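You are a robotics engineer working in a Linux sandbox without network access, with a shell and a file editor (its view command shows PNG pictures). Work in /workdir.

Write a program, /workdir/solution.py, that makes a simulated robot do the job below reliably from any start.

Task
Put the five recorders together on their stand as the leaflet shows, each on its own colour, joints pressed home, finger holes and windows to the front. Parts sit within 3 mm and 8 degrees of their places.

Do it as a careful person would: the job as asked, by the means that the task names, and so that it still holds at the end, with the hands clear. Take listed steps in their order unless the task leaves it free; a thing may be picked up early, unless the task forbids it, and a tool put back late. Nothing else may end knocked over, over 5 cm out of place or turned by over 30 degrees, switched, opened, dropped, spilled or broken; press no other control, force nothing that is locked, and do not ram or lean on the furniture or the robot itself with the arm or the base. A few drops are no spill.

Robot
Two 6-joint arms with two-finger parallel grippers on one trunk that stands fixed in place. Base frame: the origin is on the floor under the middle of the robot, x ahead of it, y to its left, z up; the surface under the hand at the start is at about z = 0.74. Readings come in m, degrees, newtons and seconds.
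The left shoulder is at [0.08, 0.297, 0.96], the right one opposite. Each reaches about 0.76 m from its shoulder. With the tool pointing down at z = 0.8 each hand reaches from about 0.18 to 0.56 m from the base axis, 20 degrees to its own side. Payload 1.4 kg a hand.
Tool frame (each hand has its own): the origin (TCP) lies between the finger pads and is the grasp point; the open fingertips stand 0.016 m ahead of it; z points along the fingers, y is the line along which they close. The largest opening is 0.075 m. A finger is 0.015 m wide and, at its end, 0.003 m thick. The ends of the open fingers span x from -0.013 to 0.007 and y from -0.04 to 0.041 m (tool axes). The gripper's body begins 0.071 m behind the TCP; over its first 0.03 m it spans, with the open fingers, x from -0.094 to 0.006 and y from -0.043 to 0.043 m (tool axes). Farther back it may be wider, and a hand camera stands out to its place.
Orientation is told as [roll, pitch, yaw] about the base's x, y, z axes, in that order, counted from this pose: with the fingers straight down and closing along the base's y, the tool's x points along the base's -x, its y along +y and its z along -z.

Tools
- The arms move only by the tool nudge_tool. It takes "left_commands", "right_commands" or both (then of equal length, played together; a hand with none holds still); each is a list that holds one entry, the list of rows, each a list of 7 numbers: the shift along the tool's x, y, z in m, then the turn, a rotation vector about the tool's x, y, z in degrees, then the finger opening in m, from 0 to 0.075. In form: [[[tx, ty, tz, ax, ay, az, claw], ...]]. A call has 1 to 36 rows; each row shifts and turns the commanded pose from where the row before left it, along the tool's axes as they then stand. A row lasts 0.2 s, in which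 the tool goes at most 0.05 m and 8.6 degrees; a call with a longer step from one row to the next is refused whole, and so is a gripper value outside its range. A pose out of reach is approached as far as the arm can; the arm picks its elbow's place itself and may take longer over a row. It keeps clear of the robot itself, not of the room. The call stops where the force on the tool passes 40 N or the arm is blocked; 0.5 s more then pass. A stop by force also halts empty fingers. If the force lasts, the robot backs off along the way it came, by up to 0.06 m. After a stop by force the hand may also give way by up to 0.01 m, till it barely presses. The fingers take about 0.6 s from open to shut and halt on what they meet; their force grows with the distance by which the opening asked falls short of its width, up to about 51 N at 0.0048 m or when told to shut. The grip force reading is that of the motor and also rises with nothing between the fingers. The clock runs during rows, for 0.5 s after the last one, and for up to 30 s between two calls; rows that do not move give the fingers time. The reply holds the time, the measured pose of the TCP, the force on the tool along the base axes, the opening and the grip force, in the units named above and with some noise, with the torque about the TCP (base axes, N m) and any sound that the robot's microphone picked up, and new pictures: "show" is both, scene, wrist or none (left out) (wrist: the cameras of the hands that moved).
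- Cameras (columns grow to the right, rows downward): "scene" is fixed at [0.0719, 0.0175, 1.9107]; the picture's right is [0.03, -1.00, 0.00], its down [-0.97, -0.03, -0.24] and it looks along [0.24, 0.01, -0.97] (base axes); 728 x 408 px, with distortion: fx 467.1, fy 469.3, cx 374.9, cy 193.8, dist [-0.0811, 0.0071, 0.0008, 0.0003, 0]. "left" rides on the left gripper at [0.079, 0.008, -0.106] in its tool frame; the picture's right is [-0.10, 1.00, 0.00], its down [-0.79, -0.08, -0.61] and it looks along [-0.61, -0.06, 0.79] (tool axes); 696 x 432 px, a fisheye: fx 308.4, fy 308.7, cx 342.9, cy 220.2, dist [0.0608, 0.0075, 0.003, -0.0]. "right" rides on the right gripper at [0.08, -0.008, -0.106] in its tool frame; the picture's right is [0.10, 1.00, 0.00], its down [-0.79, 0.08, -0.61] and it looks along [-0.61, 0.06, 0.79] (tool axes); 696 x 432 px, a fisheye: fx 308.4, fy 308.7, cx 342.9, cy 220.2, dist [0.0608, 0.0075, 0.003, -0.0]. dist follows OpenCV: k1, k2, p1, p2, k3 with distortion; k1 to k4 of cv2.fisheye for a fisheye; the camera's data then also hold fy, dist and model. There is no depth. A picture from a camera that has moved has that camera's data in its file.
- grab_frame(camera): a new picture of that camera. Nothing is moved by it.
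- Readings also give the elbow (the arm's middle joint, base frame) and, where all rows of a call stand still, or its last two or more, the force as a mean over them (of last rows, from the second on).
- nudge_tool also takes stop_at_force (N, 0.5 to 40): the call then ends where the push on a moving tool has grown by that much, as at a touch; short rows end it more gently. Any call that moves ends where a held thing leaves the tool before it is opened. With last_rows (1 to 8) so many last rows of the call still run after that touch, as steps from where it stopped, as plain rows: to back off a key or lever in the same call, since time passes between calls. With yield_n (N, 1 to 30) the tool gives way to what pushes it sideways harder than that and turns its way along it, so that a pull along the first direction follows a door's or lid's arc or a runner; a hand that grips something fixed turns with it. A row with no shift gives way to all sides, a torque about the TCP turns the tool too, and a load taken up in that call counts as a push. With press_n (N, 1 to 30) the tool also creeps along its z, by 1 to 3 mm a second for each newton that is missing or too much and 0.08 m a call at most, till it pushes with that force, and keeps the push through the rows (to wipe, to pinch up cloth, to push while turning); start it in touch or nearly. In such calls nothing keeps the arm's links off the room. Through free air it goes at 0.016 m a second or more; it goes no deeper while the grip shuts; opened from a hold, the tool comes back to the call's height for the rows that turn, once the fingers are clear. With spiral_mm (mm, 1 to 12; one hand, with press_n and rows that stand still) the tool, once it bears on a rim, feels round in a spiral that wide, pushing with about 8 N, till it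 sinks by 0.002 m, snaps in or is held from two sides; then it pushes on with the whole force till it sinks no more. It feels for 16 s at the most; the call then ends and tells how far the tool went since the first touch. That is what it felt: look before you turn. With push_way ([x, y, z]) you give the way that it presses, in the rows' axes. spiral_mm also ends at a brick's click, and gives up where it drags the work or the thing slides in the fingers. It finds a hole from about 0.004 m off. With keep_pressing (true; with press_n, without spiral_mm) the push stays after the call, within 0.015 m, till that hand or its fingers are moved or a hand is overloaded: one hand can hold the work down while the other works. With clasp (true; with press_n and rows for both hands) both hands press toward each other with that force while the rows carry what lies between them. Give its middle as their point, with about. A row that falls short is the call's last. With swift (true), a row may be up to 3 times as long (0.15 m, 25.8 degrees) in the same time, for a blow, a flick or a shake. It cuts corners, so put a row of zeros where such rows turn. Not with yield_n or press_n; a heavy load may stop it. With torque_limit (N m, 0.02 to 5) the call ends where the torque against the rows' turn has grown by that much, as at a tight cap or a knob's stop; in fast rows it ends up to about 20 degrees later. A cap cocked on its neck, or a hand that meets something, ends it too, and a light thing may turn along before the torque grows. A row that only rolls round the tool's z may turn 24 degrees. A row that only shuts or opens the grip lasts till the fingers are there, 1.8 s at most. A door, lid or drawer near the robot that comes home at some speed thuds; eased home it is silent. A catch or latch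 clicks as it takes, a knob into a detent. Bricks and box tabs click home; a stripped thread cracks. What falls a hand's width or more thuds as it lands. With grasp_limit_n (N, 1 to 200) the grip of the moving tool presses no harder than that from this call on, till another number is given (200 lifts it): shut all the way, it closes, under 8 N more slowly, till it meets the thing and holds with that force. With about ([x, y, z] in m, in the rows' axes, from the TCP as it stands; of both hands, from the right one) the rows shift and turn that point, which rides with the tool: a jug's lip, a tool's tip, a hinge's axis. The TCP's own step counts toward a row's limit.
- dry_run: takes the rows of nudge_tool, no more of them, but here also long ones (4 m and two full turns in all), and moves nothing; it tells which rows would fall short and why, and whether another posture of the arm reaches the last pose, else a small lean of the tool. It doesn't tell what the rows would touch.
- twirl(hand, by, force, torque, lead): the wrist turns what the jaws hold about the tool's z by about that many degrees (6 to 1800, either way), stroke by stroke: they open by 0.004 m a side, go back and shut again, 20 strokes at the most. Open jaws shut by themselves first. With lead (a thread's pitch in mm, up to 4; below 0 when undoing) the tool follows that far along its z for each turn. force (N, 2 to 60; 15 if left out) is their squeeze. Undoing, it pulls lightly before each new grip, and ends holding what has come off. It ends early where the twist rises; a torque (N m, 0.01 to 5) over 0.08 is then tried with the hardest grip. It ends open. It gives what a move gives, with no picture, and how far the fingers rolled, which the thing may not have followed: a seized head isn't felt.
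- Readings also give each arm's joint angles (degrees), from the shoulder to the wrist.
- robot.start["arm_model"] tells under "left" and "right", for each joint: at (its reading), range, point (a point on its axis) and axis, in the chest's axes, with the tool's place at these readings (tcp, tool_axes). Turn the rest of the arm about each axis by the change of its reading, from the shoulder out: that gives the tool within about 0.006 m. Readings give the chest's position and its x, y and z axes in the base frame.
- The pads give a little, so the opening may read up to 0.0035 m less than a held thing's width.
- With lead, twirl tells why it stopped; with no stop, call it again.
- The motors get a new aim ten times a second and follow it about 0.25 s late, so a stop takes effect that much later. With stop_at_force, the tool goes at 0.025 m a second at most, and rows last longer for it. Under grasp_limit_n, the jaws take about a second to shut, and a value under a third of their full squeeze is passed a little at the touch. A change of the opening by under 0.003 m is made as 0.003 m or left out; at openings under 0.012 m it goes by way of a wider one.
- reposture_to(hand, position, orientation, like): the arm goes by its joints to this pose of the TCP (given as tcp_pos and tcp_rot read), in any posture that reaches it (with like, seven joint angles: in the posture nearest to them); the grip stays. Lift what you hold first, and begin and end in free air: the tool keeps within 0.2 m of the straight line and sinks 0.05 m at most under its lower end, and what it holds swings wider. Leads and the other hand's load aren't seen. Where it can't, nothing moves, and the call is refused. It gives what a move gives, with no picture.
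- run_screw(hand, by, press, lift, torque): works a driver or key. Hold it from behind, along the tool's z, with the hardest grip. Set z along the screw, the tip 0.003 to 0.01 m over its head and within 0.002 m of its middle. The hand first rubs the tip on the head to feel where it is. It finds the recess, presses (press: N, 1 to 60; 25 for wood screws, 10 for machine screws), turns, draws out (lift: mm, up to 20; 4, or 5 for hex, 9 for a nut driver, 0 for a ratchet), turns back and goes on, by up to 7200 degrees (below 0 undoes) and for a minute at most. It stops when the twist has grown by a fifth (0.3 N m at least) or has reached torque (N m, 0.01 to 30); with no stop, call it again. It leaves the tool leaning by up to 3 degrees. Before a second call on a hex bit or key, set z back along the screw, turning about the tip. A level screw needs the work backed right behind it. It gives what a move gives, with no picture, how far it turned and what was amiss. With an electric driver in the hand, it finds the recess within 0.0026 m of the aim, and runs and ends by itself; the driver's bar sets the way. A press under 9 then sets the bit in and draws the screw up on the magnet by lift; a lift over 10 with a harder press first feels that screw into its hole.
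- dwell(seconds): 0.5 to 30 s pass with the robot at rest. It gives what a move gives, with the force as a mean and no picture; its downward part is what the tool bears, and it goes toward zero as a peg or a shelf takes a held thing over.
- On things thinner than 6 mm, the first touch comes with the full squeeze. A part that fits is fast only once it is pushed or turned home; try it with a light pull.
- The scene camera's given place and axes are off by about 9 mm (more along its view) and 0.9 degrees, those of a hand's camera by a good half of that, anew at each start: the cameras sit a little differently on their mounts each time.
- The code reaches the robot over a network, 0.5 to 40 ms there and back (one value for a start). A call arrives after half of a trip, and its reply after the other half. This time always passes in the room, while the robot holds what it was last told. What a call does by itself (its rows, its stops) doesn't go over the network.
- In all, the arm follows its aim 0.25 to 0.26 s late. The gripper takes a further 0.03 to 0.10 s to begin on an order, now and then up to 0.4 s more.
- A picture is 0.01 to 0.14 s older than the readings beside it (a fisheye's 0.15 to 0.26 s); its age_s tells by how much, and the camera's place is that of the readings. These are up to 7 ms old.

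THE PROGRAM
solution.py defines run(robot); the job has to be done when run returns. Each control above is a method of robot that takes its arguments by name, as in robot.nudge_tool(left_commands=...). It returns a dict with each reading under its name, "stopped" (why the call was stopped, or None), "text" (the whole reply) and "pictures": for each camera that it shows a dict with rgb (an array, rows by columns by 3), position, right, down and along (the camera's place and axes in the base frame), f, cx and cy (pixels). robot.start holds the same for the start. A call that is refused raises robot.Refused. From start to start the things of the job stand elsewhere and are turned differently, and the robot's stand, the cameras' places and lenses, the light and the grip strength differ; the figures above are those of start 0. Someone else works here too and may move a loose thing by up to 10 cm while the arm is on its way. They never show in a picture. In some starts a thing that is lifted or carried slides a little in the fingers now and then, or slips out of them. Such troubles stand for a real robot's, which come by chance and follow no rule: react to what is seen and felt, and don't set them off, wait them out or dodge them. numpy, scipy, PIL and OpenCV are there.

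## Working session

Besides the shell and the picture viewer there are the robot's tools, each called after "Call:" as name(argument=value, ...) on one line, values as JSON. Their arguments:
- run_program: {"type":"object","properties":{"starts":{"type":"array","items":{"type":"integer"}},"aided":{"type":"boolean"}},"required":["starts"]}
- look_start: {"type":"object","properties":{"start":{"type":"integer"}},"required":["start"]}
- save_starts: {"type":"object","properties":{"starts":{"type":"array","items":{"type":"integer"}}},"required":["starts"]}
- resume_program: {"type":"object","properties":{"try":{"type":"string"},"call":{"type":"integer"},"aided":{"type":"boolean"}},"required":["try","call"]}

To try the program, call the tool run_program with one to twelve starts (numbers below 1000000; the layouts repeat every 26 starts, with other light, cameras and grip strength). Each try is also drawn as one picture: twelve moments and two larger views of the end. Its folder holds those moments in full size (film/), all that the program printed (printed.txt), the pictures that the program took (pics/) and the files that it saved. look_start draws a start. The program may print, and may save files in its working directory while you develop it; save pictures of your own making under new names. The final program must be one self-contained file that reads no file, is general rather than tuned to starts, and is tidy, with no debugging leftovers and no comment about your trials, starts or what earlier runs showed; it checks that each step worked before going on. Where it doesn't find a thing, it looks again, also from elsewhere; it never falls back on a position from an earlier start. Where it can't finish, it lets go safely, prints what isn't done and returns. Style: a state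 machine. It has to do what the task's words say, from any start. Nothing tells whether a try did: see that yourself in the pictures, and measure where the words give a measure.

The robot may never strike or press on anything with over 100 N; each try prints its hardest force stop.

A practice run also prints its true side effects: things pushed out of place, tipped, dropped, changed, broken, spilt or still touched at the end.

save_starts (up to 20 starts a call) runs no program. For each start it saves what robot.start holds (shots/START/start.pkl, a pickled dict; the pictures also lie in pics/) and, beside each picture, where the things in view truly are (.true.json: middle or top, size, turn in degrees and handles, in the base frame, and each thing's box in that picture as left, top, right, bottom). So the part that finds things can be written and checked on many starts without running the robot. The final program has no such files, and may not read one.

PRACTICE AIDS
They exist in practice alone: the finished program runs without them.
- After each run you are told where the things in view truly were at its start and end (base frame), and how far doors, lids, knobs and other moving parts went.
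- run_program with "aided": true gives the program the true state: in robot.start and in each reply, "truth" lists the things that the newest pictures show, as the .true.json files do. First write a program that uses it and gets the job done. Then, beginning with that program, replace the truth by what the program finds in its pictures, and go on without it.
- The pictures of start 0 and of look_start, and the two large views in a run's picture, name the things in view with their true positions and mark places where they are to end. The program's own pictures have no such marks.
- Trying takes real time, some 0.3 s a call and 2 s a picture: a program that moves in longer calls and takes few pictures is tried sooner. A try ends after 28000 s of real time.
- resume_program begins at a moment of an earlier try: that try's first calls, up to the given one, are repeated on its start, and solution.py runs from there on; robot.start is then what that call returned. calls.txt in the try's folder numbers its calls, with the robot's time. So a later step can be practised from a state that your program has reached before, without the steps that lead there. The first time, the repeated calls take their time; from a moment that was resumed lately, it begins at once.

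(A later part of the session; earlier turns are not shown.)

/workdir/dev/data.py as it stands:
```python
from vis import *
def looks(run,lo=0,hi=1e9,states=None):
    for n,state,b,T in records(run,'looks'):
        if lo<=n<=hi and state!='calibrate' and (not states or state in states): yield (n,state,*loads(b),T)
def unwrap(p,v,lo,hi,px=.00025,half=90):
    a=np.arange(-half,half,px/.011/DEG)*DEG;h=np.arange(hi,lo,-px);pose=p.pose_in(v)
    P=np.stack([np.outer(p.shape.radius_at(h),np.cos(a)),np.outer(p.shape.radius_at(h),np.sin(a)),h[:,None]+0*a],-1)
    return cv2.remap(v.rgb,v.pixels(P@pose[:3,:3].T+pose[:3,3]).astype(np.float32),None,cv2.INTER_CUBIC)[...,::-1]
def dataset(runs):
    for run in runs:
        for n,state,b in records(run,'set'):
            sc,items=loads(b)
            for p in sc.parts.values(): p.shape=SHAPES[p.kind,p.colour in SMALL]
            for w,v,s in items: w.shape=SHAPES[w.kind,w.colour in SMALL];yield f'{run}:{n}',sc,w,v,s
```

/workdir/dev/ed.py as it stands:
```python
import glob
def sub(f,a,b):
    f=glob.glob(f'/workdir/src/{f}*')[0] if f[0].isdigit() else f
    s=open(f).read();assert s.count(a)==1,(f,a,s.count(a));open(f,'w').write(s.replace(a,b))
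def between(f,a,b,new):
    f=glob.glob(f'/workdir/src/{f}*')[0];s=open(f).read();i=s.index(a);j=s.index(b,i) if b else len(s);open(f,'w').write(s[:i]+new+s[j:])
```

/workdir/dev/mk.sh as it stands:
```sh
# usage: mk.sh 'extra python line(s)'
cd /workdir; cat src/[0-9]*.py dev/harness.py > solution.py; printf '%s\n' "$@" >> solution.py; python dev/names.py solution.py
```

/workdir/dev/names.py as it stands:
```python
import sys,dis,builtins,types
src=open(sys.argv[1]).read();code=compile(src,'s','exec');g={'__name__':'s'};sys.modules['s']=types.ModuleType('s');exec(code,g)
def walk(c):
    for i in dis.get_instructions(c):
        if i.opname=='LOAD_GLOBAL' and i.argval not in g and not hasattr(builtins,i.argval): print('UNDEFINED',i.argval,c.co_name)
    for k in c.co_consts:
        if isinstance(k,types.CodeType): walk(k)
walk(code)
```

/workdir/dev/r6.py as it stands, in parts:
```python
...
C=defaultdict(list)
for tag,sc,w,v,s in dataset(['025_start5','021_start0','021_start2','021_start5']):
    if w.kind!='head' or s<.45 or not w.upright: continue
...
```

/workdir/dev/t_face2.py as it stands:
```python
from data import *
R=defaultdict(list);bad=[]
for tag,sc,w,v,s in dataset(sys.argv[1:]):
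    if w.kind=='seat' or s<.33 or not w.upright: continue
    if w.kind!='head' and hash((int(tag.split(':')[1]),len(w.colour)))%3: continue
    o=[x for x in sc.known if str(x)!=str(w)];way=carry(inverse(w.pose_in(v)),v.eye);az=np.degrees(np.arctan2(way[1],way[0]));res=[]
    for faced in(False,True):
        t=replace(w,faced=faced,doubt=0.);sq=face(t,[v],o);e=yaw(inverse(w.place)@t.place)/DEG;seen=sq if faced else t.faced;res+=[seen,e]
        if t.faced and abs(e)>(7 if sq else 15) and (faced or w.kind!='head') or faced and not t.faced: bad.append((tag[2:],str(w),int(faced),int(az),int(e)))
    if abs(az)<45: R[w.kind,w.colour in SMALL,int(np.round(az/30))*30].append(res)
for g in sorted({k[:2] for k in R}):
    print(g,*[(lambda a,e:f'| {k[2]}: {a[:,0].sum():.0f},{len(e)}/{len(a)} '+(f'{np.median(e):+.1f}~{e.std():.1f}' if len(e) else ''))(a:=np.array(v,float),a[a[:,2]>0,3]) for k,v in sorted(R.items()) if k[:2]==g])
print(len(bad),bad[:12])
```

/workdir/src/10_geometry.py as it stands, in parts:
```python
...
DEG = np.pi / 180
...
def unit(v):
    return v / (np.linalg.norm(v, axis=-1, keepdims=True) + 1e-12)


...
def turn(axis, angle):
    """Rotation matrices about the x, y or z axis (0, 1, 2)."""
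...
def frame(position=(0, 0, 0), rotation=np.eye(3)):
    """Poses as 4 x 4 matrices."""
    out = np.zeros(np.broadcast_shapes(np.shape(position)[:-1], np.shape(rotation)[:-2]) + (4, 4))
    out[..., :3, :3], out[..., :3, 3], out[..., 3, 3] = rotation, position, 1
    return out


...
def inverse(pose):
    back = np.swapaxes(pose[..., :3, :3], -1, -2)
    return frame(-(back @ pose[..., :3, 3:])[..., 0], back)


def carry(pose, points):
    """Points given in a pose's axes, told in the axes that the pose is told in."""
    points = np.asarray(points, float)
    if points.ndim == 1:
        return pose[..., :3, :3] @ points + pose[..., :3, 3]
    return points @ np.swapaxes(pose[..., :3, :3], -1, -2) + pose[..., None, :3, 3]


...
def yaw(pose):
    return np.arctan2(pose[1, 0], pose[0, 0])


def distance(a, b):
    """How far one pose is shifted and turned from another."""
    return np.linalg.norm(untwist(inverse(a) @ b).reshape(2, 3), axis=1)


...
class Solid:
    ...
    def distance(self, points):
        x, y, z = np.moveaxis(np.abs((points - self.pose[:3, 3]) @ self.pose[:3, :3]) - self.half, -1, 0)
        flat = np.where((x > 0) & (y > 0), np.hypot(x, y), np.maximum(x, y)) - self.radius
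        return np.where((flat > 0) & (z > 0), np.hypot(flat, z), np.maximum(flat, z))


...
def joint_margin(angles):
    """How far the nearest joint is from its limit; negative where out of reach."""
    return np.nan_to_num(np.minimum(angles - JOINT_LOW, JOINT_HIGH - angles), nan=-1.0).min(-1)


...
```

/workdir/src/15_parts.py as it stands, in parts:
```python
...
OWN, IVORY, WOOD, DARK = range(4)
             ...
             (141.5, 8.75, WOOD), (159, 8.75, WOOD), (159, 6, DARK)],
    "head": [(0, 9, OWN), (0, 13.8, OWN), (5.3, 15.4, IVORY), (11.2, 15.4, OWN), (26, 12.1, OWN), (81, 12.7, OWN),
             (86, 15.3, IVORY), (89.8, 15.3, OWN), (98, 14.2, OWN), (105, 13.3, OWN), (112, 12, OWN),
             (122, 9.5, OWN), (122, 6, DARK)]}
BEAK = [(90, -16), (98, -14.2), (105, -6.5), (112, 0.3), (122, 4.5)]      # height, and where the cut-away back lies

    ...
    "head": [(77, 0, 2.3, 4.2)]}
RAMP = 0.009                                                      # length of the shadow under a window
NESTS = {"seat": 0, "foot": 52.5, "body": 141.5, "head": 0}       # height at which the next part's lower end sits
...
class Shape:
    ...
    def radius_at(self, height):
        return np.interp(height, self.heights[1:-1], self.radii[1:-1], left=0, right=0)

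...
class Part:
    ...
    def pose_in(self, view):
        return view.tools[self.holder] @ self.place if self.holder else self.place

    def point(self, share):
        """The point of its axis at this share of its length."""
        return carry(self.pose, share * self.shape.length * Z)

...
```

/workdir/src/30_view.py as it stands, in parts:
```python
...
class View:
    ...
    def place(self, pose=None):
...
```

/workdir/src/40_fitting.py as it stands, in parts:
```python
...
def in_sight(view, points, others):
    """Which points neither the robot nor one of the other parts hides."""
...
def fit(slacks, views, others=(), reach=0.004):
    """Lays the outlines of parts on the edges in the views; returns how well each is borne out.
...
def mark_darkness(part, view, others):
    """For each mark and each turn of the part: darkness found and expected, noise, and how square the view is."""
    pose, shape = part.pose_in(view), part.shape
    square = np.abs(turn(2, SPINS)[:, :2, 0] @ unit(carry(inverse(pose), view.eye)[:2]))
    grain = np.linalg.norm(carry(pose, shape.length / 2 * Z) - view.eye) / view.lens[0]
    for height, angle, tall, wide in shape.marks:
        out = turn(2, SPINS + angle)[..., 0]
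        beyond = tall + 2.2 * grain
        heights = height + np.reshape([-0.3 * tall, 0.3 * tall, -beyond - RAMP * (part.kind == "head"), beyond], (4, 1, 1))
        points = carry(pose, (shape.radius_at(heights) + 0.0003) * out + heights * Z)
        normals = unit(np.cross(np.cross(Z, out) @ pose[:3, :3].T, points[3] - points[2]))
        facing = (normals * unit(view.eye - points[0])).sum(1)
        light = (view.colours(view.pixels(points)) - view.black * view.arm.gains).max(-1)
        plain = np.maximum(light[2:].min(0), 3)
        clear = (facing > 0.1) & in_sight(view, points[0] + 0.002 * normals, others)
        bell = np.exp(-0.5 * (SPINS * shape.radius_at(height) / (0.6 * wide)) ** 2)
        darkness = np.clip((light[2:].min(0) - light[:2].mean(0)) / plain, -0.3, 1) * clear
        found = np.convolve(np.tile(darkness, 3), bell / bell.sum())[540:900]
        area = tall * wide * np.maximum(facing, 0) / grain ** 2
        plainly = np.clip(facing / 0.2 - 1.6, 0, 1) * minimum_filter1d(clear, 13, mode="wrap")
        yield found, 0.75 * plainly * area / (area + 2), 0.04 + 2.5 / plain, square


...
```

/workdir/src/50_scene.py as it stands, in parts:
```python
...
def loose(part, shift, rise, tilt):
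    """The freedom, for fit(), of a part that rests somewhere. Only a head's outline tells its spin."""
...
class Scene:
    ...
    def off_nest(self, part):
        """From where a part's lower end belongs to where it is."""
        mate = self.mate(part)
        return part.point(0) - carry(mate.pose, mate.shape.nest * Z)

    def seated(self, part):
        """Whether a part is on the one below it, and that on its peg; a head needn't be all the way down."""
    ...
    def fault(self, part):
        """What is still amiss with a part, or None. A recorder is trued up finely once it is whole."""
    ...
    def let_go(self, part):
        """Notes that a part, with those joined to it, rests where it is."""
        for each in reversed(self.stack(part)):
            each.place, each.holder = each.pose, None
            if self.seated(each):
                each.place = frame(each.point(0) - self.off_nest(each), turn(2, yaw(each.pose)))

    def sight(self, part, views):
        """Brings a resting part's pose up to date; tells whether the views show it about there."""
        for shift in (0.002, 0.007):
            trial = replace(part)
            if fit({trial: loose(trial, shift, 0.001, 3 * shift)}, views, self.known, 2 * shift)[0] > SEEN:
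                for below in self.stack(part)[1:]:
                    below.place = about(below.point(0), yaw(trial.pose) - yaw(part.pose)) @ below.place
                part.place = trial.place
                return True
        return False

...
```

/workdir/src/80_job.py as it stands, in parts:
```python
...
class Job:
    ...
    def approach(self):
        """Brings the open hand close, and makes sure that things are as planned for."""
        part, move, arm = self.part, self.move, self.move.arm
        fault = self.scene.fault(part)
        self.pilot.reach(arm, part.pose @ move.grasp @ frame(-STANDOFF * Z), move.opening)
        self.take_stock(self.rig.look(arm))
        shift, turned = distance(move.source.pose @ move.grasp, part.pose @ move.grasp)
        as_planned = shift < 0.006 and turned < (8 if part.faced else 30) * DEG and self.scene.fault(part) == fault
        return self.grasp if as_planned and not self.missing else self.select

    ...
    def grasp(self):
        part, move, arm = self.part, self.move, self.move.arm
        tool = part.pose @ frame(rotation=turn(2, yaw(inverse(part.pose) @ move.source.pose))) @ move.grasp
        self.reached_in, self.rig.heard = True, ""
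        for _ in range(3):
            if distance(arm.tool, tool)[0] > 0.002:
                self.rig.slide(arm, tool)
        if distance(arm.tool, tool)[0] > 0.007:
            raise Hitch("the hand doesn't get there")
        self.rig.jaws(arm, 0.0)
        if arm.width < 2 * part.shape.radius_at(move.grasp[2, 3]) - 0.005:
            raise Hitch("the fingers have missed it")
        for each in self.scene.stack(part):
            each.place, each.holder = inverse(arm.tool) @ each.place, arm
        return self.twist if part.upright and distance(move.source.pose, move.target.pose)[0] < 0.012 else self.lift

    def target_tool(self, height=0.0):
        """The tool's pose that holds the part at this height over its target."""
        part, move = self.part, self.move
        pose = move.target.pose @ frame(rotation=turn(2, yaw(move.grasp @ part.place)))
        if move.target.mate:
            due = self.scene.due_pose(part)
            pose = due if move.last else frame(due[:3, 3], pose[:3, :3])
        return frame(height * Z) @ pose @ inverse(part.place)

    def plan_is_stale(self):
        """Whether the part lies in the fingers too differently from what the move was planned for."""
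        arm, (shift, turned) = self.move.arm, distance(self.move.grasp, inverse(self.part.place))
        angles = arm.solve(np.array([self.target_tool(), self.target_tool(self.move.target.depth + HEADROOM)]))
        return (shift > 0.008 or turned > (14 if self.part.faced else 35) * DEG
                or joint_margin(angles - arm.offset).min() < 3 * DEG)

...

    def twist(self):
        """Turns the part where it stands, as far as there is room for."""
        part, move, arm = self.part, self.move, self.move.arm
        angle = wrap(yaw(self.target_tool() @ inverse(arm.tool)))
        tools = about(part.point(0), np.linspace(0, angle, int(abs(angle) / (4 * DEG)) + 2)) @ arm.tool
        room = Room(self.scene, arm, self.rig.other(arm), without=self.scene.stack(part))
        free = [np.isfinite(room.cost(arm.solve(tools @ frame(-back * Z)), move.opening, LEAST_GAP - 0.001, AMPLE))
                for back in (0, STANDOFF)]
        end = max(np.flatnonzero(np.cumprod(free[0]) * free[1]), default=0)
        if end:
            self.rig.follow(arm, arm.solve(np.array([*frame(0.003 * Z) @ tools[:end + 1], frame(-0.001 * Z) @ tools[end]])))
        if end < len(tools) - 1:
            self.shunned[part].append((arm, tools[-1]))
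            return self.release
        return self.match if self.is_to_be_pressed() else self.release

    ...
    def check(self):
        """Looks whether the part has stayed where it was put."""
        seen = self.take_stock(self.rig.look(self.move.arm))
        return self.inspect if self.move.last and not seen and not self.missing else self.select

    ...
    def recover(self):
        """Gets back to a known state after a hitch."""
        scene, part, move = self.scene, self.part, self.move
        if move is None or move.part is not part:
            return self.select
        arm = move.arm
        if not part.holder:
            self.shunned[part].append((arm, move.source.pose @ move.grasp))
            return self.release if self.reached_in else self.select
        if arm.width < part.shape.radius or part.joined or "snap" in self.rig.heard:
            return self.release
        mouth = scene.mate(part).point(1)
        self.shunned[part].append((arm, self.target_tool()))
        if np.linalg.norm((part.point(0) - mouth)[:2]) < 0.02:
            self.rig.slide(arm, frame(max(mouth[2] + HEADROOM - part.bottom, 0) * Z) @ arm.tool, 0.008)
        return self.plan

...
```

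View /workdir/dev/a.png

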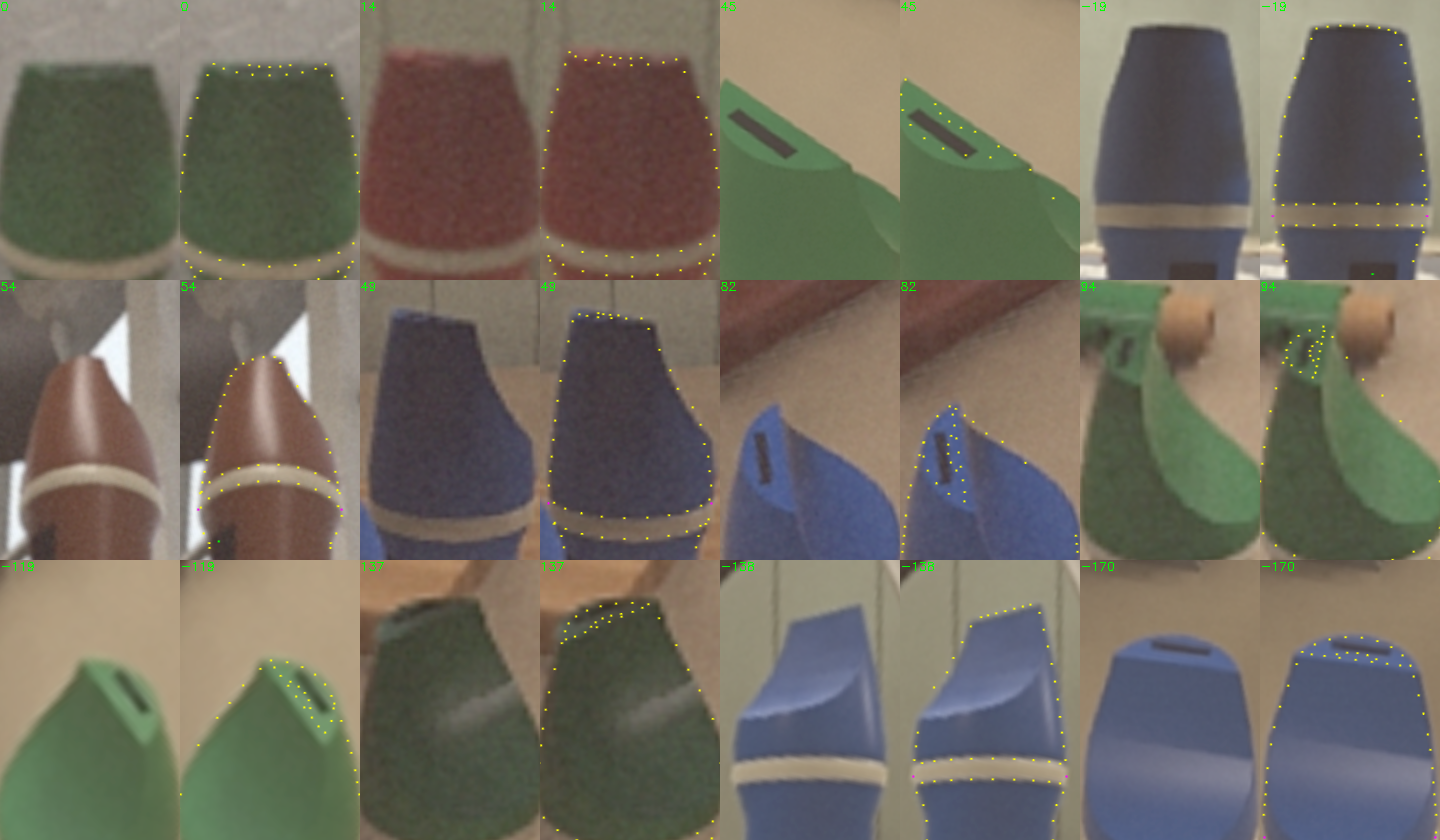

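```bash
cd /workdir/dev && python - <<'E'
from ed import *
sub('15','''    "head": [(0, 9, OWN), (0, 13.8, OWN), (5.3, 15.4, IVORY), (11.2, 15.4, OWN), (26, 12.1, OWN), (81, 12.7, OWN),
             (86, 15.3, IVORY), (89.8, 15.3, OWN), (98, 14.2, OWN), (105, 13.3, OWN), (112, 12, OWN),
             (122, 9.5, OWN), (122, 6, DARK)]}''','''    "head": [(0, 9, OWN), (0, 13.7, OWN), (5.3, 15.3, IVORY), (11.3, 15.3, OWN), (26, 12.2, OWN), (81, 12.75, OWN),
             (86, 15.15, IVORY), (89.8, 15.2, OWN), (98, 14.5, OWN), (105, 13.4, OWN), (112, 12, OWN),
             (122, 9.7, OWN), (122, 4.5, OWN)]}''')
sub('15','(98, -14.2)','(98, -14.5)')
sub('40','minimum_filter1d(clear, 13, mode="wrap")','minimum_filter1d(clear, (bell > 0.2).sum(), mode="wrap")')
E
cat > r7.py <<'E'
from data import *
R=defaultdict(list);k=0
for tag,sc,w,v,s in dataset(['025_start5','021_start0','021_start2','021_start5']):
    if w.kind!='head' or s<.42 or not w.upright: continue
    pose=w.pose_in(v);way=carry(inverse(pose),v.eye)-w.shape.length*.85*Z;az=np.degrees(np.arctan2(way[1],way[0]));el=np.degrees(np.arcsin(unit(way)[2]))
    vis=in_sight(v,carry(pose,w.shape.rings[-5:-1,::6].reshape(-1,3)),[]).mean()
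    if vis<.9: continue
    k+=1;es=[]
    for d in(-10,10):
        t=replace(w,place=w.place@frame(rotation=turn(2,d*DEG)));fit({t:(t.place,[.001]*3+[.004]*2+[.2])},[v],sc.known,.004);es.append(yaw(inverse(w.place)@t.place)/DEG*np.sign(az))
    R[int(el>35),int(round(abs(az)/20)*20)].append(es)
for e in(0,1): print(e,*[f'{k[1]}:({len(v)}){np.median(v):+.1f}~{np.percentile(np.abs(v),80):.1f}' for k,v in sorted(R.items()) if k[0]==e])
E
python r7.py
```

```text
0 0:(8)+1.5~7.9 20:(11)+1.7~7.0 40:(12)-1.4~4.1 60:(5)-1.4~3.1 80:(5)-1.2~11.1 100:(4)+5.6~12.6 140:(6)+0.3~2.7 160:(3)+0.0~3.6 180:(4)+0.7~3.5
1 20:(2)+3.9~9.0 40:(3)+1.7~8.4 80:(1)+6.1~6.4 120:(1)+1.4~4.2 160:(2)-0.1~13.2
```

```bash
cd /workdir && cat src/45_search.py
```

```text
# -------------------------------------------------------------------- search

CELL, LAYER = 0.005, 0.018
LAYERS = TABLE + 0.012 + LAYER * np.arange(8)
TABLE_CORNERS = np.array([[0.13, -0.69], [0.88, 0.69]])


def colour_maps(view):
    """For each pixel, how much it looks like a part of each colour."""
    colours = cv2.GaussianBlur(view.rgb * view.arm.gains, (0, 0), 1.0)
    maps = {colour: likeness(colours, np.float32(TINTS[colour])) for colour in COLOURS}
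    # The table is cream too, so cream counts only beside a crisp edge between cream and cream.
    light = np.log(colours.mean(-1) + 25)
    edges = np.hypot(cv2.Sobel(light, -1, 1, 0), cv2.Sobel(light, -1, 0, 1)) / 8
    edges = np.clip((edges - cv2.blur(edges, (11, 11)) - 0.003) / 0.008, 0, 1)
    edges = cv2.blur(edges * cv2.erode(maps["cream"], np.ones((7, 7))), (3, 3))
    disc = cv2.getStructuringElement(cv2.MORPH_ELLIPSE, (21, 21))
    maps["cream"] = cv2.morphologyEx(maps["cream"], cv2.MORPH_CLOSE, disc) * np.minimum(1.5 * cv2.dilate(edges, disc), 1)
    return np.dstack(list(maps.values()))


class Votes:
    """How strongly some views speak for each colour, on a grid in the space over the table."""

    def __init__(self, views, corners=TABLE_CORNERS):
        axes = [np.arange(low, high, CELL) for low, high in np.transpose(corners)]
        self.grid = np.stack(np.meshgrid(*axes, LAYERS, indexing="ij"), -1).astype(np.float32)
        self.votes = np.zeros(self.grid.shape[:3] + (len(COLOURS),), np.float32)
        total = np.full(self.grid.shape[:3] + (1,), 1.5, np.float32)
        for view in views:
            pixels = view.pixels(self.grid)
            seen = view.sees(self.grid, pixels)
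            weight = 1 / (0.05 + ((self.grid[seen] - view.eye) ** 2).sum(-1, keepdims=True))
            self.votes[seen] += weight * sample(colour_maps(view), pixels[seen])
            total[seen] += weight
        self.votes /= total
        self.open = np.ones(self.grid.shape[:3], bool)

    def at(self, colour, points, anywhere=True):
        cells = np.rint((points - self.grid[0, 0, 0]) / [CELL, CELL, LAYER]).astype(int)
        cells = np.moveaxis(np.clip(cells, 0, np.array(self.grid.shape[:3]) - 1), -1, 0)
        return self.votes[(*cells, COLOURS.index(colour))] * (anywhere | self.open[tuple(cells)])

    def strike(self, solid, margin):
        """Rules out the room that something known fills."""
        near = solid.near(self.grid, margin)
        self.open[near] &= solid.distance(self.grid[near]) > margin

    def guesses(self, part, count):
        """The likeliest poses of a part, standing and lying."""
        length, own = part.shape.length, self.votes[..., COLOURS.index(part.colour)]
        contrast = (cv2.blur(own, (3, 3)) - cv2.blur(own, (17, 17))) * self.open
        along = np.linspace(-0.38, 0.38, 7)[:, None] * length * Z
        about = turn(2, np.arange(12) * np.pi / 6)[..., 0] * ([[0.03], [0.05]] * 6)
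        core = np.vstack([along + 0.007 * side for side in (X, Y, -X, -Y)])
        beside = np.vstack([along + 0.032 * X, along - 0.032 * X, np.outer([-1, 1] * 3, Z) * (length / 2 + 0.008)])
        lying = turn(2, np.arange(18) * np.pi / 18) @ turn(0, np.pi / 2)
        for layer, height, axes, around in [(2, TABLE + length / 2 + 0.004, np.eye(3)[None], about),
                                            (0, TABLE + part.shape.radius, lying, beside),
                                            (2, TABLE + part.shape.radius + 0.022, lying, beside)]:
            cells = np.argsort(-contrast[..., layer], axis=None)[:1200]
            middles = self.grid[..., 0, :].reshape(-1, 3)[cells] * [1, 1, 0] + height * Z
            poses = frame(middles[:, None], axes).reshape(-1, 4, 4)
            inside = np.sqrt(self.at(part.colour, carry(poses, core), False)).mean(1) ** 2
            scores = inside - 0.8 * self.at(part.colour, carry(poses, around)).mean(1)
            for rank in range(count):
                best = scores.argmax()
                yield scores[best] / (1 + rank), poses[best] @ frame(-length / 2 * Z)
                scores[np.linalg.norm(poses[:, :3, 3] - poses[best, :3, 3], axis=1) < 0.022] = -1

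    def stand(self):
        """The likeliest pose of the stand: x points to its front."""
        middles = self.grid[..., 0, :].reshape(-1, 1, 3)
        found = []
        for axes in turn(2, np.pi + np.arange(-12, 13, 3) * DEG):
            scores = sum(self.at(colour, middles + (seat + 0.013 * np.array([X, Y, -X, -Y])) @ axes.T).sum(1)
                         for colour, seat in zip(COLOURS, SEATS))
            found.append((scores.max(), frame([*middles[scores.argmax(), 0, :2], TABLE + STAND_SIZE[2]], axes)))
        return max(found, key=lambda each: each[0])[1]
```

```bash
cd /workdir/dev && python - <<'E'
from ed import *
sub('15','''RAMP = 0.009                                                      # length of the shadow under a window''','''RECESS = (0.001, 0.009)                                           # how deep a window lies, and how long its shadow is''')
sub('40','''    for height, angle, tall, wide in shape.marks:
''','''    depth, shadow = RECESS if part.kind == "head" else (0, 0)
    for height, angle, tall, wide in shape.marks:
''')
sub('40','-beyond - RAMP * (part.kind == "head"), beyond]','-beyond - shadow, beyond]')
sub('40','(shape.radius_at(heights) + 0.0003) * out','(shape.radius_at(heights) + 0.0003 - depth) * out')
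sub('80','''        as_planned = shift < 0.006 and turned < (8 if part.faced else 30) * DEG and self.scene.fault(part) == fault
''','''        as_planned = shift < 0.006 and (turned < 8 * DEG or not part.faced) and self.scene.fault(part) == fault
''')
sub('80','''            pose = due if move.last else frame''','''            pose = due if move.last and part.faced else frame''')
sub('80','''        return (shift > 0.008 or turned > (14 if self.part.faced else 35) * DEG
                or joint_margin(angles - arm.offset).min() < 3 * DEG)''','''        if not self.part.faced:
            turned = np.linalg.norm(self.move.grasp[2, :3] - self.part.place[:3, 2])
        return shift > 0.008 or turned > 14 * DEG or joint_margin(angles - arm.offset).min() < 3 * DEG''')
sub('80','''        return self.inspect if self.move.last and not seen and not self.missing else self.select''','''        unsure = self.move.last and not seen or not self.part.faced
        return self.inspect if unsure and not self.missing else self.select''')
sub('80','''        return self.twist if part.upright and distance(move.source.pose, move.target.pose)[0] < 0.012 else self.lift
''','''        if self.is_stuck():
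            return self.press
        return self.twist if part.upright and distance(move.source.pose, move.target.pose)[0] < 0.012 else self.lift
''')
sub('80','''    def twist(self):
''','''    def is_stuck(self):
        """Whether the part is a head so far down its tenon that it would take the body along if moved."""
        part, scene = self.part, self.scene
        return (part.kind == "head" and not part.joined and scene.seated(part)
                and scene.off_nest(part)[2] < 0.85 * self.move.target.depth)

    def twist(self):
''')
sub('80','''        self.shunned[part].append((arm, self.target_tool()))
        if np.linalg.norm''','''        self.shunned[part].append((arm, self.target_tool()))
        if self.is_stuck():
            return self.release
        if np.linalg.norm''')
sub('50','''                each.place = frame(each.point(0) - self.off_nest(each), turn(2, yaw(each.pose)))''','''                settling = self.off_nest(each) * [1, 1, each.joined or each.kind != "head"]
                each.place = frame(each.point(0) - settling, turn(2, yaw(each.pose)))''')
sub('50','loose(trial, shift, 0.001, 3 * shift)','loose(trial, shift, shift / 2, 3 * shift)')
E
python t_face2.py 025_start5 021_start0 021_start2 021_start5 020_start2; python mock.py 2; cd ..; sh dev/mk.sh "STOP=lambda job,s: job.effort[job.part]>14"; free -m; df -h /workdir | tail -1
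```

```text
('body', False) | -30: 55,54/57 -0.0~3.3 | 0: 41,41/42 -0.1~1.3 | 30: 67,65/69 -0.5~3.9
('body', True) | -30: 25,25/26 +0.2~0.8 | 0: 49,49/49 -0.1~0.5 | 30: 27,27/27 -0.7~0.7
('foot', False) | -30: 24,24/41 +0.6~1.1 | 0: 29,30/50 -1.0~1.2 | 30: 21,28/63 -1.8~1.1
('foot', True) | -30: 14,14/22 +0.3~0.9 | 0: 21,23/39 -0.7~0.8 | 30: 5,7/18 -2.8~1.4
('head', False) | -30: 10,11/35 +0.5~2.0 | 0: 10,10/31 -0.6~1.2 | 30: 0,0/5 
('head', True) | -30: 8,8/12 +0.6~3.3 | 0: 12,13/20 +0.3~0.6 | 30: 4,4/11 -1.9~1.3
11 [('1_start2:1026', 'brown body', 0, 68, -178), ('1_start2:1532', 'green body', 0, -109, -116), ('1_start2:1574', 'green head', 1, -42, 8), ('1_start5:1024', 'cream body', 0, 28, -26), ('1_start5:1024', 'cream body', 1, 28, -26), ('1_start5:1034', 'cream body', 0, 29, -37), ('1_start5:1034', 'cream body', 1, 29, -37), ('1_start5:1093', 'cream body', 0, 22, -31), ('1_start5:1093', 'cream body', 1, 22, -31), ('1_start5:1339', 'blue body', 0, -18, -23), ('1_start5:1339', 'blue body', 1, -18, -23)]
2 moves 20 calls 259 t24 crh:L90/0.55lL55/0.40tL40/0.55!
               total        used        free      shared  buff/cache   available
Mem:            3984         390        1881          13        1968        3593
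Swap:              0           0           0
/dev/vda        252G  8.3G   73G  11% /
```

```bash
cd /workdir && sed -i 's/RECESS = (0.001, 0.009)  /RECESS = (0.0007, 0.009) /' src/15_parts.py && sh dev/mk.sh "STOP=lambda job,s: job.effort[job.part]>14" && grep -n RECESS solution.py
```

```text
206:RECESS = (0.0007, 0.009)                                          # how deep a window lies, and how long its shadow is
917:    depth, shadow = RECESS if part.kind == "head" else (0, 0)
```

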